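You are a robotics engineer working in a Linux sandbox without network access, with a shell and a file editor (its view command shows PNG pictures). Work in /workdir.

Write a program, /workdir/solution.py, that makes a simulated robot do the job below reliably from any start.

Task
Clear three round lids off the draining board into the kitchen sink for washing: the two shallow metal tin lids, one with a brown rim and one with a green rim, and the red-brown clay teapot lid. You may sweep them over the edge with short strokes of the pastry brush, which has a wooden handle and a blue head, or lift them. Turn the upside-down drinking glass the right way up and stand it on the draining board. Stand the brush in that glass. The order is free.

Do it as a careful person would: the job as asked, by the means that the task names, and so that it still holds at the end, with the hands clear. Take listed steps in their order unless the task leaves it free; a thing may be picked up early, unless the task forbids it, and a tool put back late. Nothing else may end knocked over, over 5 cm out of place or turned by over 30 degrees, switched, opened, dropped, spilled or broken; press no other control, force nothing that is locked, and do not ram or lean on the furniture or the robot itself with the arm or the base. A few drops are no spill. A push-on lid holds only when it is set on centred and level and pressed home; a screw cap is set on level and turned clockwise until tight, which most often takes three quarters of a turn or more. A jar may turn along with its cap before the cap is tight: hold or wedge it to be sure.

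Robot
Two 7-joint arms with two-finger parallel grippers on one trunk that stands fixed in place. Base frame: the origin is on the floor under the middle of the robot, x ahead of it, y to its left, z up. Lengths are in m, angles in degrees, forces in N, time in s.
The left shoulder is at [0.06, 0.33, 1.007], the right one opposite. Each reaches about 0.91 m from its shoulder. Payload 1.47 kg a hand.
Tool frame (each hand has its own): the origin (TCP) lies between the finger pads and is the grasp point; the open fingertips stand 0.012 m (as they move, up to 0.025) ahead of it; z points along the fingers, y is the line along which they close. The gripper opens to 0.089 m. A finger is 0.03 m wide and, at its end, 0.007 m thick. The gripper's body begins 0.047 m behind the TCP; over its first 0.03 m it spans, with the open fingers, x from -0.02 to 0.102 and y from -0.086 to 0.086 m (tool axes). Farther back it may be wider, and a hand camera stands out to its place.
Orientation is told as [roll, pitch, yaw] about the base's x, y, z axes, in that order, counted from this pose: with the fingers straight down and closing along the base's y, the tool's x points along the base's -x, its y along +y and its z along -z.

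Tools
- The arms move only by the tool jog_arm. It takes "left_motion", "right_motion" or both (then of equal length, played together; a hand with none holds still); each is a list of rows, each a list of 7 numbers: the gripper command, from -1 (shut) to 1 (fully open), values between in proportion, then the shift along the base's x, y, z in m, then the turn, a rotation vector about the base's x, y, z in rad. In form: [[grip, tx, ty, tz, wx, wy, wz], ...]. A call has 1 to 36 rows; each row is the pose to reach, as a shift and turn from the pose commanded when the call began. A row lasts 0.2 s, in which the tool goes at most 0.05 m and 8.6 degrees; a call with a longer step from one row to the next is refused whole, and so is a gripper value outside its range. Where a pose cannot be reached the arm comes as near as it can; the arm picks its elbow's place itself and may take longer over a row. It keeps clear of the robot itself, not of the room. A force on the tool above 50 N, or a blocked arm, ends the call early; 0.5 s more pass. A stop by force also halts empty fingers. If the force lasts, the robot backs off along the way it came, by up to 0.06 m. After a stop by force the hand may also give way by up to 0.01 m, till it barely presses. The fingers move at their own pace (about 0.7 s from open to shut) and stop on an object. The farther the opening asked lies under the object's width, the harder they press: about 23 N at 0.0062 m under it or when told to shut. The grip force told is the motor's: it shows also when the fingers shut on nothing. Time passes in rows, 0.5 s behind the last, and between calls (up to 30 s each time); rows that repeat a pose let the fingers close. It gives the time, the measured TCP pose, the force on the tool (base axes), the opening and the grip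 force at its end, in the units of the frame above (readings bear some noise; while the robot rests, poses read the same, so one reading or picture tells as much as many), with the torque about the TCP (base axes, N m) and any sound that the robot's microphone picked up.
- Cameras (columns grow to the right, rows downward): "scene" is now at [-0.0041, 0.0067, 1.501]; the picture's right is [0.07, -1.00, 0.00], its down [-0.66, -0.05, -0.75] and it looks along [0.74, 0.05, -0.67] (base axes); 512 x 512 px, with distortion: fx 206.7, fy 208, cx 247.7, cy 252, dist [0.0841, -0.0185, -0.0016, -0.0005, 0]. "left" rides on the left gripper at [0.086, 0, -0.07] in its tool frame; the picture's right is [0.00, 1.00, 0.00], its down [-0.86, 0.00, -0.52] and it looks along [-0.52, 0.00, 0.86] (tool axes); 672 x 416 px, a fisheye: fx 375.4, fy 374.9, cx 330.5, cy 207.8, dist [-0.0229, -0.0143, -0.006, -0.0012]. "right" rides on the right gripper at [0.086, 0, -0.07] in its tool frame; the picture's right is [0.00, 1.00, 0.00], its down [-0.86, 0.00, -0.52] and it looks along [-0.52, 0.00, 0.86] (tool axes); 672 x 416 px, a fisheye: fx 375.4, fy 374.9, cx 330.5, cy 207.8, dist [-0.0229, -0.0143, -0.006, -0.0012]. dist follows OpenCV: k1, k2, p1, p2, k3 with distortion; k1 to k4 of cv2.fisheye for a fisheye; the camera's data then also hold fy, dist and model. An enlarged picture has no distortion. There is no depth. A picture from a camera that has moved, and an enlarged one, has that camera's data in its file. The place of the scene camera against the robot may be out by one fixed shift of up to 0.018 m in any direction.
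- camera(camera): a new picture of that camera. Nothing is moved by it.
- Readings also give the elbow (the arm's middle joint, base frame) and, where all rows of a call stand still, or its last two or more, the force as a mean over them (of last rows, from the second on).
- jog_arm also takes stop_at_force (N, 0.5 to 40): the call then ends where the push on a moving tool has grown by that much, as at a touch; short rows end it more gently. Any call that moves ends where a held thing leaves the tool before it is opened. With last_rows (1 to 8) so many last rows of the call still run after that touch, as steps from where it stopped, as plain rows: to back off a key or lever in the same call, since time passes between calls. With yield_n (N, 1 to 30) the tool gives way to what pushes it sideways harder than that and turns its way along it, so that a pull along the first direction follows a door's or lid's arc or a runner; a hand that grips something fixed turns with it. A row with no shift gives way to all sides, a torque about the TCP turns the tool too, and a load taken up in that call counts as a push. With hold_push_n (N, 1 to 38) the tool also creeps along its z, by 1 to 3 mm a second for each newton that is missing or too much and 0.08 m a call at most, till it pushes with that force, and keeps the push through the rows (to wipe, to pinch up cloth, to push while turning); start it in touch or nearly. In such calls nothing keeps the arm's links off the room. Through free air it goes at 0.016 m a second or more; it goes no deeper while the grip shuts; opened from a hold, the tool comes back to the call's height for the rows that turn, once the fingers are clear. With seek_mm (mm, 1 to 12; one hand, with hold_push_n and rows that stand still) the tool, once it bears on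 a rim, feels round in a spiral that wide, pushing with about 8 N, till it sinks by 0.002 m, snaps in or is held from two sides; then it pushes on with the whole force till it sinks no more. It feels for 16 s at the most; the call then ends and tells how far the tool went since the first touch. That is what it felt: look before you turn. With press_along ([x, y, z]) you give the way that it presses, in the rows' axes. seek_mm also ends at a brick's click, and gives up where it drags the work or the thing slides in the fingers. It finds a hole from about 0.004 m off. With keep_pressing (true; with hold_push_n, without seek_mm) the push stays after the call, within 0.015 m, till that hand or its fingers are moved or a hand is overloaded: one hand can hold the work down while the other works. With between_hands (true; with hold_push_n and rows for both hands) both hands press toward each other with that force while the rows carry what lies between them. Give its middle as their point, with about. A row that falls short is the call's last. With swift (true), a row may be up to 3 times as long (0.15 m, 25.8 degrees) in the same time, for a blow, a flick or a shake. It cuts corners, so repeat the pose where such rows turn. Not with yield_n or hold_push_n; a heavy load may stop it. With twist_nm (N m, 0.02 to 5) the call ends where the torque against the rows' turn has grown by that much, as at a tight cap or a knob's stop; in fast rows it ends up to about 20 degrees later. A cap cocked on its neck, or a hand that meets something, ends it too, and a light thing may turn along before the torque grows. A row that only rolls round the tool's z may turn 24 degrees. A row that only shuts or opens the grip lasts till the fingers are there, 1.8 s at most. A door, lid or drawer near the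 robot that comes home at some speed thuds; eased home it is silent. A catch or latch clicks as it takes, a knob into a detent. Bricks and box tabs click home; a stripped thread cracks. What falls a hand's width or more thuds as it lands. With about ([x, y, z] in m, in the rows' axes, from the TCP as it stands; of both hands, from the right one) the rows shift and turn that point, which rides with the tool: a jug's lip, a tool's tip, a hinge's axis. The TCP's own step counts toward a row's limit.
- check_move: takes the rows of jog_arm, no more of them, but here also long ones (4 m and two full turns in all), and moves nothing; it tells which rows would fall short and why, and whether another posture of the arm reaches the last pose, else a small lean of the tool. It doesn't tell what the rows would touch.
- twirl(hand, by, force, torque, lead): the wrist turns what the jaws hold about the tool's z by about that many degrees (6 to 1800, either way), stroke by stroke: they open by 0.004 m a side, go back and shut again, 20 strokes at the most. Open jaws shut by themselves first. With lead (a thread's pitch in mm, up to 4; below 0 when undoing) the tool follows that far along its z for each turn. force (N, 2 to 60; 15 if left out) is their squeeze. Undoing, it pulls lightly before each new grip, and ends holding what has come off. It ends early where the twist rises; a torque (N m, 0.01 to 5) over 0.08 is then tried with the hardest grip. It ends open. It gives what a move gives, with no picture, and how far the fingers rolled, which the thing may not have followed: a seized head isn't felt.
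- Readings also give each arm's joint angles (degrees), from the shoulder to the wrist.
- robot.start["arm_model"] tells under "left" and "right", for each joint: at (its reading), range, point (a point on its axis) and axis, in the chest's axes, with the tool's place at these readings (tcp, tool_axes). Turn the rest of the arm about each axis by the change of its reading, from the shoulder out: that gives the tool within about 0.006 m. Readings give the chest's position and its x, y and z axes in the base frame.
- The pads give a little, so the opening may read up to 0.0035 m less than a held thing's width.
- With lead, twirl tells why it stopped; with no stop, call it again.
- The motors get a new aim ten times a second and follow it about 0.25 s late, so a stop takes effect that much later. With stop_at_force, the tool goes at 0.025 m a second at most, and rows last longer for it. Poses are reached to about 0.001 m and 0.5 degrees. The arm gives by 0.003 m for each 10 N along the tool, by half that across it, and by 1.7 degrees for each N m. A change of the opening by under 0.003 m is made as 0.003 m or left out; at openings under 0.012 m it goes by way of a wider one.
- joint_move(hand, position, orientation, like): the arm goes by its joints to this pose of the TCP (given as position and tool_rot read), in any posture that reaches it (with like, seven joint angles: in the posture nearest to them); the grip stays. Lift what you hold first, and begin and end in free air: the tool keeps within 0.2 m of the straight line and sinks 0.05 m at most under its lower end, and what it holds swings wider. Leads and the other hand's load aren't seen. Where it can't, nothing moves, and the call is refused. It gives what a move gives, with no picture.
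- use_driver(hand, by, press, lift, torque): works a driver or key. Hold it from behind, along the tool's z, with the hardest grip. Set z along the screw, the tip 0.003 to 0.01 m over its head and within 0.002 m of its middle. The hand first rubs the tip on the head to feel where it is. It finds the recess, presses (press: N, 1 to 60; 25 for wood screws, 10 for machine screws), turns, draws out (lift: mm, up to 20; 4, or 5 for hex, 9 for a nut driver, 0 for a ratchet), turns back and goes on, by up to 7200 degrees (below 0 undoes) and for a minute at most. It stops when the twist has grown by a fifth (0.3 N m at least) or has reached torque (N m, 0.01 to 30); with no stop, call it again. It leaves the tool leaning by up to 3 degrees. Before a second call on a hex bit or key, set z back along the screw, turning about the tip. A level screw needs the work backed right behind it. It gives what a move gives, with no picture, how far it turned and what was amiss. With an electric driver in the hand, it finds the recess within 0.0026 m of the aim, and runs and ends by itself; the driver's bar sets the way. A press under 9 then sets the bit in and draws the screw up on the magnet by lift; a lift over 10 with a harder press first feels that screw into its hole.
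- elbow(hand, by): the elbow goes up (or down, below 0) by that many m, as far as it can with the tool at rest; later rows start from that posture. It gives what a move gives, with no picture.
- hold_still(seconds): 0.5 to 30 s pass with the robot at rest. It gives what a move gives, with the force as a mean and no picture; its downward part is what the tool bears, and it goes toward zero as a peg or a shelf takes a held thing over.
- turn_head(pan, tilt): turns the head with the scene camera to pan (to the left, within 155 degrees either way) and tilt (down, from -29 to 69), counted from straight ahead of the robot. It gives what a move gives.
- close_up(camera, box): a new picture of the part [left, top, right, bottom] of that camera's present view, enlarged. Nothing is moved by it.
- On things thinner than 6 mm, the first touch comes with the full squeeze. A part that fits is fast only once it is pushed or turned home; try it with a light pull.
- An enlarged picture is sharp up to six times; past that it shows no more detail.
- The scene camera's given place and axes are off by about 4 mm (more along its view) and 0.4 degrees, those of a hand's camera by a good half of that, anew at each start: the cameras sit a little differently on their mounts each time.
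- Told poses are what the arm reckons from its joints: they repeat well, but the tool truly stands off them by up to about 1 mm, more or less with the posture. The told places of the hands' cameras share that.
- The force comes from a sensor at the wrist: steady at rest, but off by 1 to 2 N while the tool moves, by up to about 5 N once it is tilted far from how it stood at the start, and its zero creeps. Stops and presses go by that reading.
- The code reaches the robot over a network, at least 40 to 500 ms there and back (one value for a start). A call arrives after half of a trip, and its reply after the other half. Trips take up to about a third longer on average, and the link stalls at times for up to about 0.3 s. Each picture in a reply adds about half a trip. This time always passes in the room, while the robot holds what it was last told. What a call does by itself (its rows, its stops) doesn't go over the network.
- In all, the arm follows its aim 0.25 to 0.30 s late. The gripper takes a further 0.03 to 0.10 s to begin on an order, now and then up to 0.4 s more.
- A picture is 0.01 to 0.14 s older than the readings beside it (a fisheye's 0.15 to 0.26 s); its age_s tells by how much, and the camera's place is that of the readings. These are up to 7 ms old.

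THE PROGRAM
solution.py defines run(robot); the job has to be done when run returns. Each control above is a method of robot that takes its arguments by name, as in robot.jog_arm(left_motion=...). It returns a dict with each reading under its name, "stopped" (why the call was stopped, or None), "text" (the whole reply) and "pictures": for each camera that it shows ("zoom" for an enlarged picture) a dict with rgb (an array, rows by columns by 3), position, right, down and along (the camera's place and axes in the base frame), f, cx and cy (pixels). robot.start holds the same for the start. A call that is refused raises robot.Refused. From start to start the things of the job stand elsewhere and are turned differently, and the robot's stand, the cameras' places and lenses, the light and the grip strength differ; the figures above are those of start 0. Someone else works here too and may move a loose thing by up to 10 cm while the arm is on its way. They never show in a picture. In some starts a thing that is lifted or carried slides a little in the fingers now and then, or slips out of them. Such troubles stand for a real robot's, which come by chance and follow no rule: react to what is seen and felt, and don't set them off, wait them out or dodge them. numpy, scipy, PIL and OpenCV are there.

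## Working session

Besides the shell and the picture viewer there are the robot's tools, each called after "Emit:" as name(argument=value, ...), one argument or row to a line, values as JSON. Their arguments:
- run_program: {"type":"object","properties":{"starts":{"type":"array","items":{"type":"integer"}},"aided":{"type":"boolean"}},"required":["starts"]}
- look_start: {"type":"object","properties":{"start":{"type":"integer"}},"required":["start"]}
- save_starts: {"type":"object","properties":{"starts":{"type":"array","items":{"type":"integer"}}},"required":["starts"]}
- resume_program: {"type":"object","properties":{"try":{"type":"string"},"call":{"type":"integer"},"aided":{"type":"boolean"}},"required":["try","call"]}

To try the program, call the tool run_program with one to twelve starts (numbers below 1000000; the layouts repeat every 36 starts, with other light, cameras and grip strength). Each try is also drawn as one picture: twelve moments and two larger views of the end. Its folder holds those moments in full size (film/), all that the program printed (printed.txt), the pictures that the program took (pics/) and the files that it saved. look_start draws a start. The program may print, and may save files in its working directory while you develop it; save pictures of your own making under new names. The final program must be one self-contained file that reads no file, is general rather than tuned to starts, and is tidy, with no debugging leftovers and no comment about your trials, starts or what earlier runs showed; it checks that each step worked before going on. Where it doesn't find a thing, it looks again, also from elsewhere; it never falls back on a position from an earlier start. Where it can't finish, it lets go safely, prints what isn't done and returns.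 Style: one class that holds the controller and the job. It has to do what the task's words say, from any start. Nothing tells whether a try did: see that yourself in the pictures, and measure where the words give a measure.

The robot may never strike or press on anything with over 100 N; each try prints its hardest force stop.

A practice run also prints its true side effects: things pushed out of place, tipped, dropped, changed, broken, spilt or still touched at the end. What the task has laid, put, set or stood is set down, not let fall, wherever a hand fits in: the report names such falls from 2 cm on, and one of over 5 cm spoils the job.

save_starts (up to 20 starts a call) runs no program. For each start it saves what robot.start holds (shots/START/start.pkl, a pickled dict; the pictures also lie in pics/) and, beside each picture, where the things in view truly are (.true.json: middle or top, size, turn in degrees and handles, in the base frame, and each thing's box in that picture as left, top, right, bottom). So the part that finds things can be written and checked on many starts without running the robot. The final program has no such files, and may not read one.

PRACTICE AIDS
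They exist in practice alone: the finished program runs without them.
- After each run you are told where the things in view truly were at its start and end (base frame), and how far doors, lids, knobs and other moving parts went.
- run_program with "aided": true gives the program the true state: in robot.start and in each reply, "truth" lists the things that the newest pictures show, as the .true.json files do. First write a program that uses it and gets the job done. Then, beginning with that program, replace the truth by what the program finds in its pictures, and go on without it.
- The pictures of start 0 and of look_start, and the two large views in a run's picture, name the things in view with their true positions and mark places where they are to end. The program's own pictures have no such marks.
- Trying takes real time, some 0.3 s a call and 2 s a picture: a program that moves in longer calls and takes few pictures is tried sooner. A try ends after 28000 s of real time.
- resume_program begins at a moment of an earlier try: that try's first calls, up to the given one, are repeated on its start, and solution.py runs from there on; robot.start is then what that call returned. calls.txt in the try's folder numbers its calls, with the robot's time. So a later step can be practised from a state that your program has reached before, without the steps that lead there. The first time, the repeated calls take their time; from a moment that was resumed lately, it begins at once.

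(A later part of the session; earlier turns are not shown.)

View /workdir/tmp/m.png

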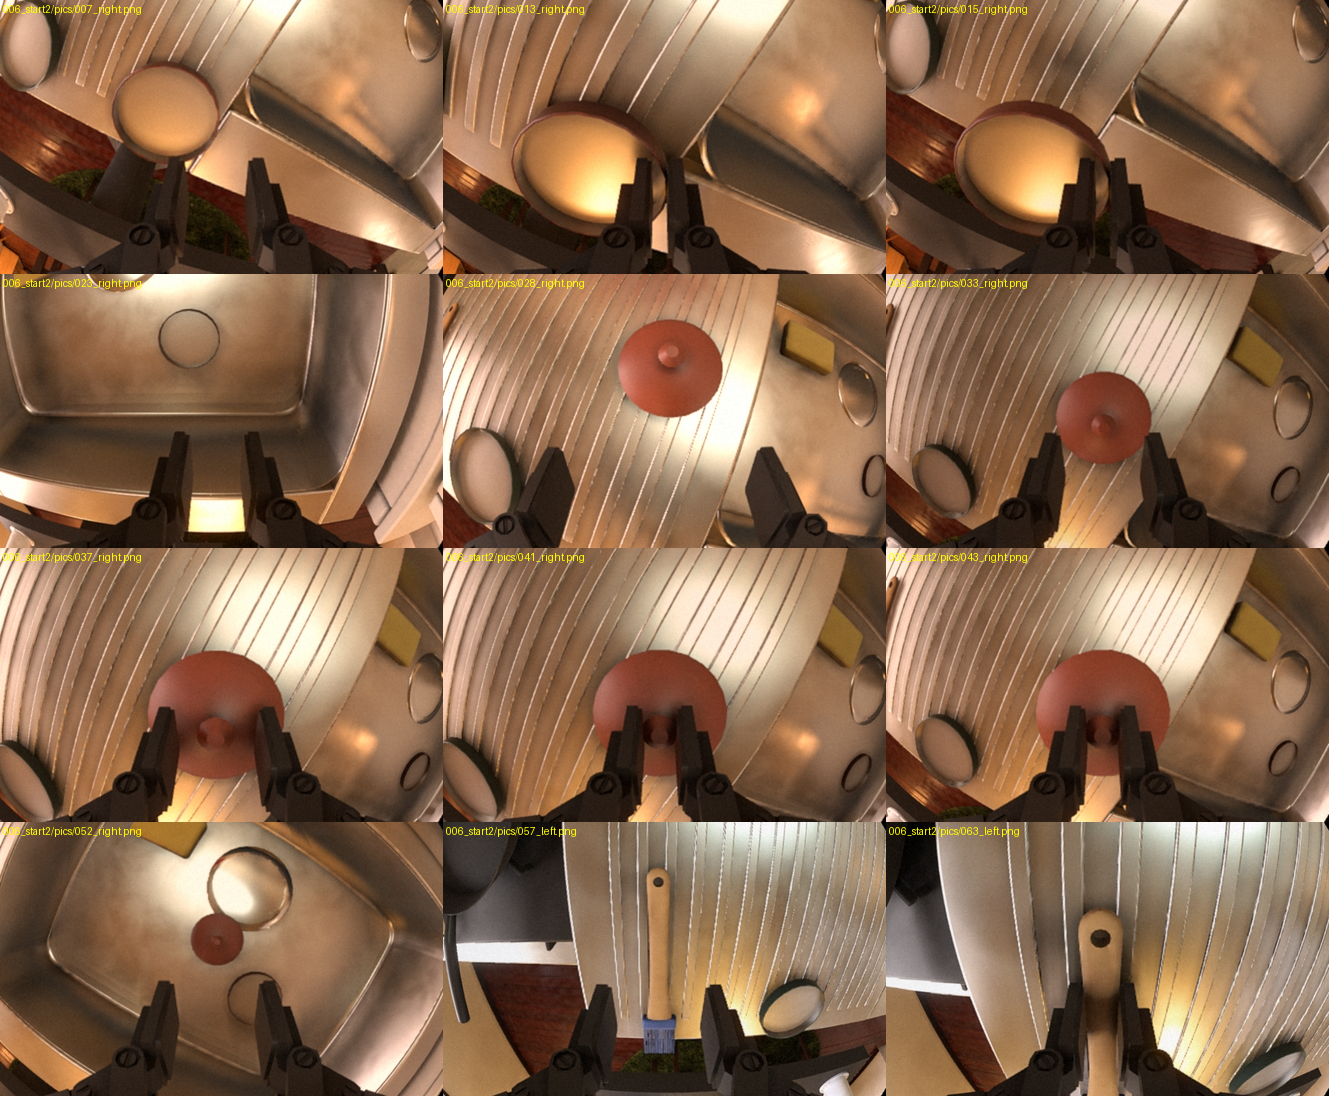

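```bash
cd /workdir; mkdir -p src; cat > src/a_head.py <<'EOF'
"""Put three lids in the sink, turn the glass upright and stand the brush in it.

The robot works in rounds. Each round it looks at the draining board, takes the next
thing that is not where it belongs, and looks again afterwards. So a thing that was
moved or has slipped is simply found anew. Lengths are in m and angles in degrees.
"""
import itertools

import cv2
import numpy as np
from scipy import ndimage
from scipy.spatial.transform import Rotation

AHEAD, LEFT, UP = np.eye(3)
FINGERS_DOWN = np.diag([-1.0, 1.0, -1.0])
HANDS = ("left", "right")
FULL_OPENING = 0.089
PARK = {"left": np.array([0.43, 0.46, 1.13]), "right": np.array([0.43, -0.46, 1.13])}

# The sink unit's size. Where it stands is measured.
COUNTER_HEIGHT, BOARD_DEPTH, BOARD_WIDTH = 0.85, 0.488, 0.426
SINK_LEDGE, SINK_LENGTH, SINK_WIDTH, SINK_DEPTH = 0.072, 0.372, 0.544, 0.169

# The things' sizes.
TIN_RADIUS, TIN_HEIGHT, TIN_FLOOR = 0.0425, 0.012, 0.0035
TEAPOT_RADIUS, TEAPOT_HEIGHT, TEAPOT_DOME = 0.039, 0.03, 0.0155
GLASS_HEIGHT, GLASS_FLOOR, GLASS_BASE, GLASS_MOUTH, GLASS_FACETS = 0.1, 0.012, 0.0335, 0.041, 10
BRUSH_LENGTH, BRUSH_HEIGHT, HEAD_LENGTH, HEAD_WIDTH, HANDLE_WIDTH = 0.206, 0.011, 0.056, 0.036, 0.018

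# The opening for taking each kind of thing, and what it reads while the thing is held.
OPENING = {"tin": 0.03, "teapot": 0.038, "brush": 0.042, "glass": FULL_OPENING}
HELD_WIDTH = {"tin": (0.002, 0.014), "teapot": (0.009, 0.024), "brush": (0.007, 0.028), "glass": (0.055, 0.084)}
NAMES = {"tin": "tin lid", "teapot": "teapot lid", "brush": "brush", "glass": "glass"}


def unit(vector):
    return np.asarray(vector, float) / np.linalg.norm(vector)


def turn(axis, degrees):
    """The matrix of a turn about an axis."""
    return cv2.Rodrigues(unit(axis) * np.radians(degrees))[0]


def turn_vector(start, end):
    """The rotation vector that leads from one orientation to another."""
    return Rotation.from_matrix(end @ start.T).as_rotvec()


def heading(degrees):
    """The level direction with this azimuth."""
    return turn(UP, degrees) @ AHEAD


def azimuth(vector):
    return np.degrees(np.arctan2(vector[1], vector[0]))


def frame(z, x):
    """The axes with this z and an x as near to the given one as can be."""
    z = unit(z)
    x = unit(x - z * (x @ z))
    return np.column_stack([x, np.cross(z, x), z])


def pointing(bearing, lean):
    """A tool that leans from straight down toward a bearing, its camera on that side."""
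    return turn(UP, bearing) @ turn(LEFT, -lean) @ frame(-UP, AHEAD)


def between(start, end, shares):
    """Poses at these shares of the straight way from one pose to another."""
    spin = turn_vector(start[1], end[1])
    return [(start[0] + s * (end[0] - start[0]), cv2.Rodrigues(s * spin)[0] @ start[1]) for s in shares]


def shifted(pose, shift):
    return pose[0] + shift, pose[1]


def tip_length(opening):
    """How far the fingertips stand ahead of the TCP."""
    return np.interp(opening, [0.0, 0.03, 0.05, 0.07, 0.089], [0.025, 0.025, 0.023, 0.019, 0.0125])


EOF
cat > src/b_job.py <<'EOF'
class SinkJob:
    """The controller and the job.

    A pose is (position, axes). A thing is a dict with its "kind" and the point "at" which
    it rests; the brush and the glass also have an "axis", toward the head or the mouth.
    A step that goes wrong raises RuntimeError, and the next round starts from a new look.
    """

    def __init__(self, robot):
        self.robot = robot
        self.readings = dict(robot.start)
        self.arms = {hand: self.arm_model(hand) for hand in HANDS}
        self.opening = {hand: FULL_OPENING for hand in HANDS}
        self.held = {hand: None for hand in HANDS}
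        self.corner = None  # The board's front corner on the sink's side.
        self.room = None
        self.things = []
        self.in_sink = []
        self.glass_stance = "inverted"
        self.brush_stands = False

    # ---------------------------------------------------------------- the job

    def run(self):
        self.robot.turn_head(pan=8, tilt=42)
        for hand in HANDS:
            self.reset_posture(hand)
        self.measure_board()
        for _ in range(24):
            try:
                step = self.next_step()
                if step is None:
                    print("Done: the lids are in the sink and the brush stands in the upright glass.")
                    return
                step()
            except (RuntimeError, self.robot.Refused) as trouble:
                print(f"Starting again from a new look: {trouble}")
            self.clear_hands()

    def next_step(self):
        self.survey()
        lids = sorted(self.seen("tin", "teapot"), key=lambda lid: lid["at"][1] + lid["at"][0])
        if lids:
            return lambda: self.clear_lid(lids[0])
        if self.glass_stance != "upright":
            return lambda: self.turn_glass(self.seen("glass")[0])
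        if self.seen("brush"):
            return lambda: self.stand_brush(self.seen("brush")[0], self.seen("glass")[0])
        return None

    def seen(self, *kinds):
        return [thing for thing in self.things if thing["kind"] in kinds]

    def clear_lid(self, lid):
        """Lift a lid into the sink or, if it lies too far off for that, nearer to the sink."""
        hand, grip, way, into_sink = self.take(lid, self.plan_lid)
        self.carry(hand, way)
        self.set_down(hand, way[-1])
        if into_sink:
            spot = self.load_position(grip, lid, way[-1])
            found = self.find(lid["kind"], self.look(hand), spot, 0.06)
            if found is None:
                raise RuntimeError(f"the {NAMES[lid['kind']]} is not seen in the sink")
            self.in_sink.append(found)

    def turn_glass(self, glass):
        """The left hand takes the glass by its base and hands it, mouth first, to the right."""
        _, grip, way, _ = self.take(glass, self.plan_glass)
        self.glass_stance = None
        self.carry("left", way[:-1])
        self.carry("left", way[-1:], spin=4)
        axes = self.pose("left")[1] @ grip["tool_in_glass"][1].T
        base = self.pose("left")[0] - axes @ grip["tool_in_glass"][0]
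        offset, tool = self.mouth_grip()
        mouth = base + axes @ offset, axes @ tool
        self.set_opening("right", FULL_OPENING)
        self.glide("right", shifted(mouth, -0.09 * mouth[1][:, 2]))
        self.glide("right", shifted(mouth, -0.045 * mouth[1][:, 2]))
        self.check_hold("left")
        if self.feel("right", mouth, 4, step=0.004) > 0.02:
            raise RuntimeError("the right hand met the glass too early")
        self.close_on("right", "glass")
        self.release("left", FULL_OPENING)
        self.back_off("left", 0.08)
        self.check_hold("right")
        self.glide("left", self.park_pose("left"))
        spot = self.glass_spot()
        down = spot + (offset[2] + 0.001) * UP, pointing(self.bearing("right", spot), 25)
        self.carry("right", [shifted(down, 0.035 * UP)], spin=4)
        self.look("right", "held glass")
        self.set_down("right", down, along_tool=True)
        self.glass_stance = "upright"

    def stand_brush(self, brush, glass):
        """Stand the brush head down in the glass, or first lay it where that can be done from."""
        hand, grip, way, into_glass = self.take(brush, lambda thing: self.plan_brush(thing, glass))
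        self.carry(hand, way, spin=5)
        if not into_glass:
            self.set_down(hand, way[-1])
            return
        axes = self.pose(hand)[1]
        tip = grip["pose"][1].T @ (brush["at"] + BRUSH_LENGTH / 2 * brush["axis"] + BRUSH_HEIGHT / 2 * UP - grip["pose"][0])
        glass, tip = self.aim_brush(hand, glass, tip)
        away = heading(azimuth(axes[:, 2]))
        floor = glass["at"] + GLASS_FLOOR * UP - 0.006 * away
        bottom = floor - axes @ tip, axes
        self.glide(hand, shifted(bottom, (GLASS_HEIGHT + 0.005) * UP), step=0.02)
        if self.feel(hand, shifted(bottom, -0.012 * UP), 3, step=0.004) > 0.04:
            self.glide(hand, shifted(bottom, (GLASS_HEIGHT + 0.02) * UP), step=0.02)
            raise RuntimeError("the brush met the glass's rim")
        pivot = self.pose(hand)[0] + axes @ tip + 0.002 * UP
        leaning = turn(np.cross(UP, away), 17) @ axes
        self.feel(hand, (pivot - leaning @ tip, leaning), 3, step=0.004)
        self.look("scene", "leaning")
        self.release(hand, 0.06)
        self.glide(hand, shifted(self.pose(hand), -0.07 * away + 0.02 * UP), step=0.02)
        self.glide(hand, shifted(self.pose(hand), -0.04 * away + 0.05 * UP))
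        self.brush_stands = True

    def take(self, thing, planner):
        """Go to a thing, look at it from close by until it is where it was thought, and grip it."""
        hand, grip, way, final = planner(thing)
        for _ in range(4):
            self.set_opening(hand, OPENING[thing["kind"]])
            for pose in grip["approach"]:
                self.glide(hand, pose)
            found = self.find(thing["kind"], self.look(hand, thing["kind"]), thing["at"], 0.13)
            if found is None:
                raise RuntimeError(f"the {NAMES[thing['kind']]} is not seen from close by")
            moved = np.linalg.norm(found["at"] - thing["at"])
            thing.update(found)
            last_hand, last_pose = hand, grip["pose"]
            hand, grip, way, final = planner(thing)
            if hand != last_hand:
                self.park(last_hand)
            elif moved < 0.012 and np.linalg.norm(turn_vector(last_pose[1], grip["pose"][1])) < 0.2:
                break
        else:
            raise RuntimeError(f"the {NAMES[thing['kind']]} does not stay in one place")
        if thing["kind"] == "glass":
            self.glide(hand, shifted(grip["pose"], -0.06 * grip["pose"][1][:, 2]), step=0.02)
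            short = self.feel(hand, grip["pose"], 4, step=0.005)
        else:
            self.glide(hand, shifted(grip["pose"], 0.022 * UP), step=0.02)
            short = self.feel(hand, shifted(grip["pose"], -0.004 * UP), 3) - 0.004
        if short > 0.005:
            raise RuntimeError(f"the fingers met something above the {NAMES[thing['kind']]}")
        if thing["kind"] != "glass":
            self.glide(hand, shifted(self.pose(hand), grip["ease"] * UP))
        self.close_on(hand, thing["kind"])
        self.things = [other for other in self.things if other is not thing]
        return hand, grip, way, final

    def carry(self, hand, way, spin=7):
        for pose in way:
            self.glide(hand, pose, step=0.03, spin=spin)
            self.check_hold(hand)

    def set_down(self, hand, above, along_tool=False):
        """Lower what the hand holds until it bears on something, let go and rise."""
        if not self.feel(hand, shifted(self.pose(hand), -0.06 * UP), 3.5):
            raise RuntimeError("nothing was felt to set the load on")
        self.check_hold(hand)
        self.release(hand, OPENING[self.held[hand]])
        if along_tool:
            self.back_off(hand, 0.06)
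        self.glide(hand, shifted(self.pose(hand), 0.07 * UP), step=0.025)

    def clear_hands(self):
        """Set down whatever is still held, and take both hands out of the way."""
        for hand in HANDS:
            self.held[hand] = None
            self.park(hand)

EOF
cat > src/c_plan.py <<'EOF'
    # ---------------------------------------------------------------- planning

    def plan_lid(self, lid):
        """Choose (hand, grip, way, whether it ends in the sink) for a lid."""
        grips = self.tin_grips if lid["kind"] == "tin" else self.teapot_grips
        sink = [self.corner + (0.205, -0.272 + side, -SINK_DEPTH) for side in (-0.115, 0, 0.115, -0.19, 0.19)]
        board = [self.corner + (x, y, 0) for y in (0.09, 0.14, 0.2) for x in (0.1, 0.15, 0.2)]
        options = [("right", grip, sink, True) for grip in grips("right", lid) if grip["lean"] <= 20]
        options += sorted(((hand, grip, board, False) for hand in HANDS for grip in grips(hand, lid)),
                          key=lambda option: option[1]["cost"])
        for hand, grip, spots, into_sink in options:
            joints = self.reach(hand, grip, lid)
            if joints is None:
                continue
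            for spot, swing in itertools.product(self.free(spots, lid, TIN_RADIUS + 0.012), (0, 45, -45, 90, -90)):
                change = swing + self.bearing(hand, spot) - self.bearing(hand, lid["at"])
                way = self.way_to(hand, joints, grip, lid, spot, turn(UP, change))
                if way:
                    return hand, grip, way, into_sink
        raise RuntimeError(f"there is no free way to take the {NAMES[lid['kind']]}")

    def tin_grips(self, hand, lid):
        """Pinches of the lid's wall, the best first."""
        grips = []
        for offset, side, lean in itertools.product(range(-135, 136, 15), (1, -1), (0, 12, 20, 32)):
            axes = pointing(self.bearing(hand, lid["at"]) + offset, lean)
            tips = lid["at"] + side * (TIN_RADIUS - 0.004) * axes[:, 1]
            grips.append(self.top_grip(lid, tips + TIN_FLOOR * UP, axes, lean, abs(offset) / 15 + lean, 0.001))
        return sorted(grips, key=lambda grip: grip["cost"])

    def teapot_grips(self, hand, lid):
        """Grips on the knob, the best first."""
        grips = []
        for offset, lean in itertools.product(range(-90, 91, 15), (0, 10, 20, 30, 40, 50)):
            axes = pointing(self.bearing(hand, lid["at"]) + offset, lean)
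            tips = lid["at"] + (TEAPOT_DOME - 0.003 - lean * 0.00004) * UP
            grips.append(self.top_grip(lid, tips, axes, lean, abs(offset) / 10 + lean, 0.003))
        return sorted(grips, key=lambda grip: grip["cost"])

    def top_grip(self, thing, tips, axes, lean, cost, ease):
        """The grip from above whose fingertips come down to the height of this point."""
        corner = 0.015 * np.sin(np.radians(abs(lean)))
        pose = tips + corner * UP - tip_length(OPENING[thing["kind"]]) * axes[:, 2], axes
        return {"pose": pose, "view": shifted(pose, 0.065 * UP), "lean": lean, "cost": cost, "ease": ease}

    def plan_glass(self, glass):
        """Choose the left hand's grip on two facets near the base, and its way to the hand-over."""
        axis = glass["axis"]
        if axis[2] < -0.5:
            base, depth = glass["at"] + GLASS_HEIGHT * UP, 0.026
            bearing = self.bearing("left", base)
            sides = sorted(((glass["facet"] + 90 + 36 * k - bearing + 180) % 360 - 180 for k in range(GLASS_FACETS)), key=abs)
            options = [(heading(bearing + side), slant) for slant in (50, 60, 40) for side in sides[:4]]
        else:
            base, depth = glass["at"] + GLASS_BASE * UP - GLASS_HEIGHT / 2 * axis, 0.03
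            options = [(-UP, slant) for slant in (75, 60, 50, 90)]
        mouthward = turn(AHEAD, -15) @ -LEFT
        offered = frame(mouthward, turn(mouthward, 15) @ -UP)
        offered_base = self.corner + (0.125, 0.15, 0.115) - GLASS_HEIGHT / 2 * mouthward
        for toward, slant in options:
            tool = turn(LEFT, slant)
            pose = base + depth * axis, frame(axis, toward) @ tool
            grip = {"pose": pose, "view": shifted(pose, -0.075 * pose[1][:, 2] + 0.03 * UP),
                    "tool_in_glass": (depth * UP, tool)}
            joints = self.reach("left", grip, glass)
            if joints is None:
                continue
            end = offered_base + depth * mouthward, offered @ tool
            way = [shifted(pose, 0.04 * UP), (end[0] + (0.04, 0.02, 0.01), pose[1])]
            for turning in self.turnings(way[-1], end):
                if self.trace("left", joints, way + turning, 0.07, self.load(grip, glass), glass) is not None:
                    return "left", grip, way + turning, True
        raise RuntimeError("there is no free way to take the glass")

    @staticmethod
    def mouth_grip():
        """The right tool's pose in the glass's frame, whose z runs from the base to the mouth."""
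        return (GLASS_HEIGHT - 0.016) * UP, pointing(0, 25)

    def glass_spot(self):
        """A place in the front middle of the board, with room around it."""
        spots = [self.corner + (x, y, 0) for y in (0.13, 0.11, 0.09, 0.15) for x in (0.135, 0.11, 0.16)]
        return max(spots, key=lambda spot: min(self.gap(spot, self.things), 0.17))

    def plan_brush(self, brush, glass):
        """Choose (hand, grip, way, whether it ends over the glass) for the brush."""
        def grip_at(back, lean, camera_side):
            axes = pointing(azimuth(brush["axis"]), lean) @ turn(UP, camera_side)
            return self.top_grip(brush, brush["at"] - back * brush["axis"], axes, lean, 0, 0.001)

        for lean in (0, 15, 28):
            grip = grip_at(0.055, lean, 180)
            joints = self.reach("left", grip, brush)
            way = joints is not None and self.way_to_glass(joints, grip, brush, glass)
            if way:
                return "left", grip, way, True
        spots = [self.corner + (x, BOARD_WIDTH - y, 0) for y in (0.1, 0.07, 0.15, 0.2) for x in (0.135, 0.17)]
        for lean, back, side, hand in itertools.product((0, -15, 15, -30, 30, -42, 42), (0.03, 0.055, 0.0), (180, 0), HANDS):
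            grip = grip_at(back, lean, side)
            joints = self.reach(hand, grip, brush)
            if joints is None:
                continue
            for bearing, spot in itertools.product((180, 150, 210, 90, 0, 270), spots):
                laid = {"kind": "brush", "at": spot, "axis": heading(bearing)}
                if all(self.gap(part[:3], self.others(brush)) > 0.07 for part in self.posts(laid)):
                    way = self.way_to(hand, joints, grip, brush, spot, turn(UP, bearing - azimuth(brush["axis"])))
                    if way:
                        return hand, grip, way, False
        raise RuntimeError("there is no free way to take the brush")

    def way_to_glass(self, joints, grip, brush, glass):
        """The way that hangs the brush head down beside the glass and brings it over the mouth."""
        position, axes = grip["pose"]
        load = self.load(grip, brush)
        tip = axes.T @ (brush["at"] + BRUSH_LENGTH / 2 * brush["axis"] - position)
        for bearing in (-70, -90, -50, -25, 0, 25):
            hanging = frame(-UP, heading(bearing)) @ frame(brush["axis"], -UP).T @ axes
            over = glass["at"] + (GLASS_HEIGHT + 0.025) * UP - hanging @ tip, hanging
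            beside = shifted(over, 0.1 * LEFT + 0.03 * AHEAD - 0.04 * UP)
            way = [shifted(grip["pose"], 0.05 * UP), shifted(grip["pose"], 0.12 * UP)]
            for turning in self.turnings(way[-1], beside):
                whole = way + turning + [shifted(over, 0.04 * LEFT), over]
                end = self.trace("left", joints, whole, 0.02, load, brush)
                if end is not None and self.trace("left", end, [shifted(over, -0.11 * UP)], 0.02, None, glass) is not None:
                    return whole
        return None

    def way_to(self, hand, joints, grip, thing, spot, change):
        """The way that carries a thing, turned by a change, to just above a spot."""
        position, axes = grip["pose"]
        down = spot + change @ (position - thing["at"]), change @ axes
        for height in (0.05, 0.13):
            lifted = shifted(grip["pose"], height * UP)
            over = shifted(down, (thing["at"][2] + height - spot[2]) * UP)
            for turning in self.turnings(lifted, over):
                way = [lifted] + turning + [shifted(down, 0.025 * UP)]
                if self.trace(hand, joints, way + [shifted(down, 0.002 * UP)], 0.03, self.load(grip, thing), thing) is not None:
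                    return way
        return None

    def reach(self, hand, grip, thing):
        """The joints at a grip, if the hand gets there freely. The way there is kept in the grip."""
        shoulder = self.arms[hand]["points"][0]
        if np.linalg.norm(grip["view"][0] - 0.247 * grip["view"][1][:, 2] - shoulder) > 0.712:
            return None
        opening = OPENING[thing["kind"]]
        start = self.pose(hand)
        high = shifted(grip["view"], 0.09 * UP - 0.05 * heading(self.bearing(hand, thing["at"])))
        for first, last in (([], []), ([], [high]), ([shifted(start, 0.07 * UP)], [high])):
            for turning in self.turnings((first or [start])[0], (last + [grip["view"]])[0]):
                way = first + turning + [grip["view"]] * len(last)
                joints = self.trace(hand, self.joints(hand), way, opening)
                if joints is not None:
                    grip["approach"] = way
                    return self.trace(hand, joints, [grip["pose"]], opening, None, thing)
        return None

    @staticmethod
    def turnings(start, end):
        """The direct way between two poses and, for a wide turn, the way round the other side."""
        yield [end]
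        spin = turn_vector(start[1], end[1])
        if np.linalg.norm(spin) > 1.5:
            spin *= 1 - 2 * np.pi / np.linalg.norm(spin)
            yield [((start[0] + end[0]) / 2, cv2.Rodrigues(spin / 2)[0] @ start[1]), end]

    def bearing(self, hand, point):
        return azimuth(point - self.arms[hand]["points"][0])

    def others(self, thing):
        return [other for other in self.things + self.in_sink if other is not thing]

    def free(self, spots, thing, radius):
        return [spot for spot in spots if self.gap(spot, self.others(thing)) > radius]

    def gap(self, point, things):
        """The level distance from a point to the nearest of these things on its own surface."""
        posts = [post for thing in things for post in self.posts(thing) if abs(post[2] - point[2]) < 0.1]
        return min((np.hypot(*(post[:2] - point[:2])) - post[3] for post in posts), default=np.inf)

    @staticmethod
    def posts(thing):
        """A thing as upright cylinders: rows of x, y, z of the foot, radius and height."""
        at, kind = thing["at"], thing["kind"]
        if kind == "brush":
            return np.array([[*(at + s * thing["axis"]), 0.02 if s > 0.04 else 0.011, BRUSH_HEIGHT]
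                             for s in np.linspace(-0.094, 0.086, 11)])
        if kind == "glass" and abs(thing["axis"][2]) < 0.5:
            return np.array([[*(at + s * thing["axis"]), 0.045, 0.08] for s in (-0.025, 0, 0.025)])
        size = {"tin": (TIN_RADIUS, TIN_HEIGHT), "teapot": (TEAPOT_RADIUS, TEAPOT_HEIGHT), "glass": (GLASS_MOUTH, GLASS_HEIGHT)}
        return np.array([[*at, *size[kind]]])

    def load(self, grip, thing):
        """A gripped thing as spheres in the tool's frame: rows of x, y, z and radius."""
        spheres = []
        for x, y, z, radius, height in self.posts(thing):
            small = min(radius, height / 2)
            for level, k in itertools.product((small, height - small), range(8 if radius - small > 0.01 else 1)):
                centre = np.array([x, y, z + level]) + (radius - small) * (radius - small > 0.01) * heading(45 * k)
                spheres.append([*(grip["pose"][1].T @ (centre - grip["pose"][0])), small])
        return np.array(spheres)

    @staticmethod
    def load_position(grip, thing, pose):
        """Where a gripped thing comes to rest when it is lowered from the end of its way."""
        return pose[0] + pose[1] @ grip["pose"][1].T @ (thing["at"] - grip["pose"][0]) - 0.025 * UP

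    def build_room(self):
        """The furniture as boxes, each a lower and an upper corner."""
        back = SINK_LEDGE + SINK_LENGTH
        self.room = self.corner + np.array([
            [(0, 0, -1), (1, BOARD_WIDTH, 0)],  # draining board
            [(0, -1, -1), (SINK_LEDGE, 0, 0)],  # the sink's front
            [(0, -1, -1), (1, 0, -SINK_DEPTH)],  # its floor
            [(0, -1, -1), (1, -SINK_WIDTH, 0.02)],  # its far side
            [(back, -1, -1), (1, 0, 0)],  # its back
            [(BOARD_DEPTH - 0.003, -1, -1), (1, 1, 0.11)],  # splashback
            [(back - 0.01, -1, 0.26), (1, 1, 1)],  # wall rack
            [(0.29, -0.5, 0.2), (1, -0.17, 1)],  # tap
            [(-0.04, BOARD_WIDTH + 0.05, -1), (1, 1, 0.035)],  # frying pan
            [(0, BOARD_WIDTH + 0.3, -1), (1, 1.5, 0.2)],  # kettle and cooker
        ])

    def trace(self, hand, joints, way, opening, load=None, ignored=None):
        """Follow a way with the arm's model; give the last joints, or None if it can't go there freely."""
        posts = [self.posts(thing) for thing in self.others(ignored)]
        posts = np.vstack(posts) if posts else np.array([[0, 0, -1.0, 0, 0]])
        spheres, margins = self.hand_spheres(opening, load)
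        start = self.forward(hand, joints)[:2]
        for end in way:
            count = max(np.linalg.norm(end[0] - start[0]) / 0.03, np.linalg.norm(turn_vector(start[1], end[1])) / 0.25)
            for pose in between(start, end, np.linspace(0, 1, int(count) + 2)[1:]):
                joints = self.inverse(hand, pose, joints)
                if joints is None or not self.is_clear(hand, joints, spheres, margins, posts):
                    return None
            start = end
        return joints

    @staticmethod
    def hand_spheres(opening, load):
        """The hand and its load as spheres in the tool's frame, and the room that each needs."""
        tip, half = tip_length(opening), opening / 2
        close = [(x, side * (half + 0.0035), tip - 0.004, 0.004) for side in (-1, 1) for x in (-0.011, 0, 0.011)]
        close += [(0, side * (half + 0.004), tip - 0.024, 0.012) for side in (-1, 1)]
        close += [] if load is None else list(load)
        body = [(0, side * y, z, radius) for side in (-1, 1) for y, z, radius in (
            (half + 0.012, tip - 0.05, 0.016), (0.043 + 0.35 * opening, tip - 0.07, 0.016), (0.03, -0.075, 0.032))]
        body += [(0, 0, z, 0.052) for z in (-0.11, -0.16, -0.21, -0.25)]
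        body += [(0.09, 0, -0.078, 0.025), (0.055, 0, -0.095, 0.025), (-0.052, 0, -0.09, 0.028)]
        return np.array(close + body), np.array([-0.003] * len(close) + [0.006] * len(body))

    def is_clear(self, hand, joints, spheres, margins, posts):
        position, axes, points, joint_axes = self.forward(hand, joints)
        forearm = [points[4] + share * (points[3] - points[4]) + side * joint_axes[5]
                   for share in (0, 0.2, 0.4, 0.6, 0.8, 1) for side in (0, 0.07 * (share < 0.5))]
        centres = np.vstack([position + spheres[:, :3] @ axes.T, forearm])
        radii = np.concatenate([spheres[:, 3], np.full(len(forearm), 0.055)])
        margins = np.concatenate([margins, np.full(len(forearm), 0.012)])
        outside = np.maximum(self.room[:, 0] - centres[:, None], centres[:, None] - self.room[:, 1])
        to_room = np.linalg.norm(np.maximum(outside, 0), axis=2).min(1) - radii
        beside = np.linalg.norm(centres[:, None, :2] - posts[:, :2], axis=2) - posts[:, 3]
        above = centres[:, 2:] - posts[:, 2] - posts[:, 4]
        to_things = np.hypot(np.maximum(beside, 0), np.maximum(above, 0)).min(1) - radii
        return bool(np.all(to_room > margins) and np.all(to_things > np.maximum(margins, 0.004)))

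    # ---------------------------------------------------------------- the arms' model

    def arm_model(self, hand):
        model, chest = self.robot.start["arm_model"][hand], np.array(self.robot.start["chest position"])
        return {"at": np.radians(model["at"]), "limits": np.radians(np.array(model["range"]) + (6, -6)).T,
                "points": model["point"] + chest, "axes": np.array([unit(axis) for axis in model["axis"]]),
                "tcp": model["tcp"] + chest, "tool": np.array(model["tool_axes"]).T}

    def forward(self, hand, joints):
        """The tool's position and axes, and each joint's point and axis, at these joints (rad)."""
        arm = self.arms[hand]
        rotation, shift, points, axes = np.eye(3), np.zeros(3), np.empty((7, 3)), np.empty((7, 3))
        for k in range(7):
            points[k], axes[k] = rotation @ arm["points"][k] + shift, rotation @ arm["axes"][k]
            rotation = rotation @ cv2.Rodrigues(arm["axes"][k] * (joints[k] - arm["at"][k]))[0]
            shift = points[k] - rotation @ arm["points"][k]
        return rotation @ arm["tcp"] + shift, rotation @ arm["tool"], points, axes

    def inverse(self, hand, pose, joints, steps=12):
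        """The joints near the given ones that reach a pose with the elbow still bent, or None."""
        for _ in range(steps):
            position, axes, points, joint_axes = self.forward(hand, joints)
            error = np.concatenate([pose[0] - position, 0.25 * cv2.Rodrigues(pose[1] @ axes.T)[0].ravel()])
            if np.linalg.norm(error) < 0.001:
                return joints if np.linalg.norm(points[4] - points[0]) < 0.636 else None
            jacobian = np.vstack([np.cross(joint_axes, position - points).T, 0.25 * joint_axes.T])
            change = jacobian.T @ np.linalg.solve(jacobian @ jacobian.T + 1e-4 * np.eye(6), error)
            joints = np.clip(joints + change / max(1, np.abs(change).max() / 0.4), *self.arms[hand]["limits"])
        return None

EOF
cat > src/d_move.py <<'EOF'
    # ---------------------------------------------------------------- moving

    def pose(self, hand):
        turned = Rotation.from_euler("xyz", self.readings[f"{hand}_tool_rot"], degrees=True).as_matrix()
        return np.array(self.readings[f"{hand}_position"]), turned @ FINGERS_DOWN

    def joints(self, hand):
        return np.radians(self.readings[f"{hand}_joint angles"])

    def jog(self, hand, start, poses, **options):
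        """Play poses as rows, counted from a start pose. Tell why the call stopped, if it did."""
        grip = 2 * self.opening[hand] / FULL_OPENING - 1
        rows = [[grip, *map(float, position - start[0]), *map(float, turn_vector(start[1], axes))]
                for position, axes in poses]
        self.readings.update(self.robot.jog_arm(**{f"{hand}_motion": rows}, **options))
        return self.readings["stopped"]

    def move(self, hand, end, step, spin, eased, **options):
        """Go straight to a pose, by at most a step and a spin a row. Tell why it stopped, if it did."""
        start = self.pose(hand)
        rows = max(np.linalg.norm(end[0] - start[0]) / step, np.degrees(np.linalg.norm(turn_vector(start[1], end[1]))) / spin)
        shares = np.linspace(0, 1, int(rows * (1.5 if eased else 1)) + 2)
        poses = between(start, end, shares ** 2 * (3 - 2 * shares) if eased else shares)
        for first in range(0, len(poses) - 1, 36):
            stopped = self.jog(hand, poses[first], poses[first + 1:first + 37], **options)
            if stopped:
                return stopped
        return None

    def glide(self, hand, end, step=0.045, spin=8):
        """Go to a pose through free air."""
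        stopped = self.move(hand, end, step, spin, True)
        position, axes = self.pose(hand)
        if stopped or np.linalg.norm(end[0] - position) > 0.008 or np.linalg.norm(turn_vector(axes, end[1])) > 0.08:
            raise RuntimeError(f"the {hand} hand did not get there ({stopped or 'out of reach'})")

    def feel(self, hand, end, force, step=0.002):
        """Go slowly toward a pose until something is touched. Tell how far short it ended, or 0."""
        stopped = self.move(hand, end, step, 2, False, stop_at_force=force)
        if self.held[hand]:
            self.check_hold(hand)
        return max(np.linalg.norm(end[0] - self.pose(hand)[0]), 1e-6) if stopped else 0

    def back_off(self, hand, distance):
        pose = self.pose(hand)
        self.glide(hand, shifted(pose, -distance * pose[1][:, 2]), step=0.02)

    def set_opening(self, hand, opening):
        if opening != self.opening[hand]:
            self.opening[hand] = opening
            pose = self.pose(hand)
            self.jog(hand, pose, [pose, pose])

    def close_on(self, hand, kind):
        self.set_opening(hand, 0.0)
        self.held[hand] = kind
        self.check_hold(hand)

    def release(self, hand, opening):
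        self.held[hand] = None
        self.set_opening(hand, opening)

    def check_hold(self, hand):
        kind = self.held[hand]
        low, high = HELD_WIDTH[kind]
        if not low < self.readings[f"{hand}_gripper_width"] < high:
            raise RuntimeError(f"the {hand} hand does not hold the {NAMES[kind]}")

    @staticmethod
    def park_pose(hand):
        return PARK[hand], pointing(0, 10)

    def park(self, hand):
        """Rise and go back to the side of the board."""
        position, axes = self.pose(hand)
        if np.linalg.norm(position - PARK[hand]) < 0.01:
            return
        rise = max(0, self.corner[2] + 0.1 - position[2])
        if rise:
            self.move(hand, (position + rise * UP, axes), 0.04, 8, True)
            position = self.pose(hand)[0]
        inward = heading(self.bearing(hand, position))
        self.move(hand, (position + max(0, self.corner[2] + 0.2 - position[2]) * UP - 0.05 * inward, axes), 0.04, 8, True)
        self.reset_posture(hand)

    def reset_posture(self, hand):
        """Swing to the parking pose with the elbow up and the wrist in the middle of its range."""
        position, axes = self.park_pose(hand)
        joints = self.inverse(hand, (position, axes), np.radians([-20, -20, 0, 110, 0, 80, -20]), steps=40)
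        angles = Rotation.from_matrix(axes @ FINGERS_DOWN).as_euler("xyz", degrees=True)
        self.readings.update(self.robot.joint_move(
            hand=hand, position=position.tolist(), orientation=angles.tolist(), like=np.degrees(joints).tolist()))

EOF
cat > src/e_truth.py <<'EOF'
    # ---------------------------------------------------------------- seeing (truth)
    LOG = []
    def look(self, camera, tag=""):
        import json
        if camera == "scene":
            reply = self.robot.close_up(camera="scene", box=[180, 175, 330, 325])
            view = reply["pictures"]["zoom"]
        else:
            reply = self.robot.camera(camera=camera)
            view = reply["pictures"][camera]
        view["truth"] = reply["truth"]
        self.LOG.append({"camera": camera, "tag": tag, "truth": reply["truth"], "stance": self.glass_stance,
                         "readings": {k: v for k, v in self.readings.items() if k.startswith(("left_", "right_", "time"))}})
        json.dump(self.LOG, open("log.json", "w"))
        return view

    def true_things(self, view):
        out = []
        for t in view["truth"]:
            kind = {"coffee bean tin lid": "tin", "ground coffee tin lid": "tin", "teapot lid": "teapot", "pastry brush": "brush", "drinking glass": "glass"}.get(t["name"])
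            if not kind: continue
            z = 0.852 if t["centre"][2] > 0.8 else 0.683
            th = {"kind": kind, "at": np.array([*t["centre"][:2], z])}
            if kind == "brush":
                if t["tilt"] > 30: continue
                th["axis"] = heading(t["yaw"])
            if kind == "glass":
                th["axis"] = -UP if t["tilt"] > 170 else UP
                th["facet"] = t["yaw"]
                if 10 < t["tilt"] < 170:
                    print("LYING", t); raise SystemExit
            out.append(th)
        return out

    def measure_board(self):
        t = [t for t in self.robot.start["truth"] if t["name"] == "kitchen sink"][0]
        self.corner = np.array([0.517, t["centre"][1] + 0.27, 0.852]); self.build_room()

    def survey(self):
        all_ = self.true_things(self.look("scene", "survey"))
        self.things = [t for t in all_ if t["at"][2] > 0.8]
        if self.glass_stance is None:
            self.glass_stance = "inverted" if self.seen("glass")[0]["axis"][2] < 0 else "upright"

    def find(self, kind, view, near, radius):
        c = [t for t in self.true_things(view) if t["kind"] == kind and np.linalg.norm(t["at"] - near) < radius]
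        return min(c, key=lambda t: np.linalg.norm(t["at"] - near), default=None)

    def aim_brush(self, hand, glass, tip):
        spot = glass["at"]
        self.look("scene", "aim")
        self.set_opening("right", FULL_OPENING)
        self.glide("right", (spot + (-0.03, -0.2, 0.14), pointing(80, 88)))
        v = self.look("right", "aim")
        print([t for t in v["truth"] if t["name"] in ("pastry brush", "drinking glass")], self.pose(hand)[0] + self.pose(hand)[1] @ tip)
        return self.find("glass", v, spot, 0.13), tip


EOF
cat > src/z_run.py <<'EOF'
def run(robot):
    SinkJob(robot).run()
EOF
cat > src/y_trace.py <<'EOF'
def _wrap():
    import time
    np.set_printoptions(precision=4, suppress=True, linewidth=170)
    jog = SinkJob.jog
    def traced(self, hand, start, poses, **o):
        r = jog(self, hand, start, poses, **o); s = self.readings
        extra = [x for x in s["text"].split("\n") if x.split(":")[0] not in s and not x.startswith("stopped")]
        print(f"  {s['time_s']:6.1f} {hand[0]} n{len(poses)} {s[hand+'_position']} {s[hand+'_tool_rot']} F{s[hand+'_wrist_force']} w{s[hand+'_gripper_width']} q{[round(v) for v in s[hand+'_joint angles']]}", (r or "")[:110].replace("the force on the tool changed by as much as was asked; the commanded pose now lies on the row's line, as far", "TOUCH"), extra or "", s.get("sound") or "")
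        return r
    SinkJob.jog = traced
    for name in ("plan_lid", "plan_glass", "plan_brush"):
        def mk(f, name=name):
            def g(self, thing, *a):
                t = time.time(); r = f(self, thing, *a)
                print(name, thing["kind"], thing["at"], r[0], "lean", r[1].get("lean"), "final", r[3], "napp", len(r[1]["approach"]), "nway", len(r[2]), "%.1fs" % (time.time() - t)); return r
            return g
        setattr(SinkJob, name, mk(getattr(SinkJob, name)))
_wrap()


EOF
cat src/a_head.py src/b_job.py src/c_plan.py src/d_move.py src/e_truth.py src/y_trace.py src/z_run.py > solution.py
cat > dev/offplan.py <<'EOF'
import sys,json,pickle,time,types;sys.path.insert(0,'/workdir')
import numpy as np
import solution as S
from scipy.spatial.transform import Rotation
KIND={"coffee bean tin lid": "tin", "ground coffee tin lid": "tin", "teapot lid": "teapot", "pastry brush": "brush", "drinking glass": "glass"}
def job(s):
    r=types.SimpleNamespace(start=pickle.load(open(f'/workdir/shots/{s}/start.pkl','rb')));j=S.SinkJob(r)
    T={t['name']:t for c in ('scene','left','right') for t in json.load(open(f'/workdir/shots/{s}/pics/000_{c}.true.json'))['things']}
    j.corner=np.array([0.517,T['kitchen sink']['centre'][1]+.27,.852]);j.build_room()
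    for h in S.HANDS:
        p,R=j.park_pose(h);q=j.inverse(h,(p,R),np.radians([-20,-20,0,110,0,80,-20]),steps=40)
        j.readings.update({h+'_position':p,h+'_tool_rot':Rotation.from_matrix(R@S.FINGERS_DOWN).as_euler('xyz',degrees=True),h+'_joint angles':np.degrees(q)})
    for n,k in KIND.items():
        t=T[n];th={'kind':k,'at':np.array([*t['centre'][:2],.852])}
        if k=='brush': th['axis']=S.heading(t['yaw'])
        if k=='glass': th['axis']=-S.UP;th['facet']=t['yaw']
        j.things.append(th)
    return j
def play(j):
    for _ in range(12):
        lids=sorted(j.seen('tin','teapot'),key=lambda l:l['at'][0]+l['at'][1])
        if not lids:break
        l=lids[0];h,g,w,f=j.plan_lid(l);l['at']=j.load_position(g,l,w[-1])
        if f: j.things=[t for t in j.things if t is not l];j.in_sink.append(l)
    gl=j.seen('glass')[0];j.plan_glass(gl);j.things=[t for t in j.things if t is not gl];gl.update(at=j.glass_spot(),axis=S.UP);j.things.append(gl)
    b=j.seen('brush')[0]
    for _ in range(4):
        h,g,w,f=j.plan_brush(b,gl)
        if f:return
        b['axis']=w[-1][1]@g['pose'][1].T@b['axis'];b['at']=j.load_position(g,b,w[-1])
    print('BRUSH LOOP')
if __name__=='__main__':
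    for s in map(int,sys.argv[1:]):
        print('== start',s)
        try: play(job(s))
        except RuntimeError as e: print('FAIL',e)
EOF
time python3 dev/offplan.py 0 1 3 5 7 14 17
```

```text
== start 0
plan_lid tin [ 0.581 -0.021  0.852] right lean 0 final True napp 1 nway 3 0.0s
plan_lid tin [0.576 0.103 0.852] right lean 0 final True napp 1 nway 3 0.0s
plan_lid teapot [0.728 0.042 0.852] right lean 20 final True napp 1 nway 3 0.0s
plan_glass glass [0.83  0.155 0.852] left lean None final True napp 1 nway 3 0.0s
plan_brush brush [0.609 0.285 0.852] left lean 0 final True napp 1 nway 5 0.0s
== start 1
plan_lid tin [0.581 0.033 0.852] right lean 0 final True napp 1 nway 3 0.1s
plan_lid teapot [0.725 0.009 0.852] right lean 20 final True napp 1 nway 3 0.0s
plan_lid tin [0.583 0.16  0.852] right lean 0 final True napp 1 nway 3 0.1s
plan_glass glass [0.83  0.205 0.852] left lean None final True napp 1 nway 3 0.0s
plan_brush brush [0.718 0.239 0.852] left lean 0 final True napp 1 nway 6 0.0s
== start 3
plan_lid tin [0.642 0.027 0.852] right lean 0 final True napp 1 nway 3 0.1s
plan_lid teapot [0.767 0.049 0.852] left lean 20 final False napp 1 nway 3 0.0s
plan_lid teapot [0.617 0.04  0.852] right lean 0 final True napp 1 nway 3 0.0s
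plan_lid tin [0.715 0.188 0.852] left lean 0 final False napp 1 nway 3 0.0s
plan_lid tin [0.617 0.04  0.852] right lean 0 final True napp 1 nway 3 0.1s
plan_glass glass [0.83  0.205 0.852] left lean None final True napp 1 nway 3 0.0s
plan_brush brush [0.775 0.331 0.852] left lean -15 final False napp 1 nway 3 0.0s
plan_brush brush [0.652 0.276 0.852] left lean 0 final True napp 1 nway 5 0.0s
== start 5
plan_lid tin [0.588 0.049 0.852] right lean 0 final True napp 1 nway 3 0.1s
plan_lid teapot [0.759 0.059 0.852] left lean 20 final False napp 1 nway 3 0.0s
plan_lid teapot [0.617 0.09  0.852] right lean 10 final True napp 1 nway 3 0.1s
plan_lid tin [0.623 0.223 0.852] right lean 20 final True napp 1 nway 3 0.1s
plan_glass glass [0.83  0.255 0.852] left lean None final True napp 1 nway 3 0.0s
plan_brush brush [0.605 0.331 0.852] left lean 28 final True napp 1 nway 5 0.1s
== start 7
plan_lid tin [0.616 0.043 0.852] right lean 0 final True napp 1 nway 3 0.0s
plan_lid teapot [0.584 0.188 0.852] right lean 20 final True napp 1 nway 3 0.0s
plan_lid tin [0.703 0.239 0.852] left lean 0 final False napp 1 nway 3 0.0s
plan_lid tin [0.617 0.09  0.852] right lean 0 final True napp 1 nway 3 0.0s
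plan_glass glass [0.83  0.255 0.852] left lean None final True napp 1 nway 3 0.0s
plan_brush brush [0.605 0.362 0.852] left lean 0 final True napp 1 nway 5 0.0s
== start 14
plan_lid tin [0.572 0.066 0.852] right lean 0 final True napp 1 nway 3 0.0s
plan_lid tin [0.592 0.226 0.852] right lean 20 final True napp 1 nway 3 0.1s
plan_lid teapot [0.721 0.157 0.852] left lean 10 final False napp 1 nway 3 0.5s
plan_lid teapot [0.617 0.09  0.852] right lean 10 final True napp 1 nway 3 0.0s
plan_glass glass [0.83  0.255 0.852] left lean None final True napp 1 nway 3 0.0s
plan_brush brush [0.67  0.39  0.852] left lean 0 final True napp 1 nway 5 0.0s
== start 17
plan_lid tin [0.587 0.007 0.852] right lean 0 final True napp 1 nway 3 0.0s
plan_lid tin [0.552 0.146 0.852] right lean 0 final True napp 1 nway 3 0.1s
plan_lid teapot [0.766 0.018 0.852] left lean 20 final False napp 1 nway 3 0.0s
plan_lid teapot [0.617 0.04  0.852] right lean 0 final True napp 1 nway 3 0.0s
plan_glass glass [0.83  0.205 0.852] left lean None final True napp 1 nway 3 0.0s
plan_brush brush [0.843 0.31  0.852] left lean -30 final False napp 1 nway 3 0.0s
plan_brush brush [0.652 0.276 0.852] left lean 0 final True napp 1 nway 5 0.0s
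real	0m2.984s
user	0m2.807s
sys	0m0.123s
```

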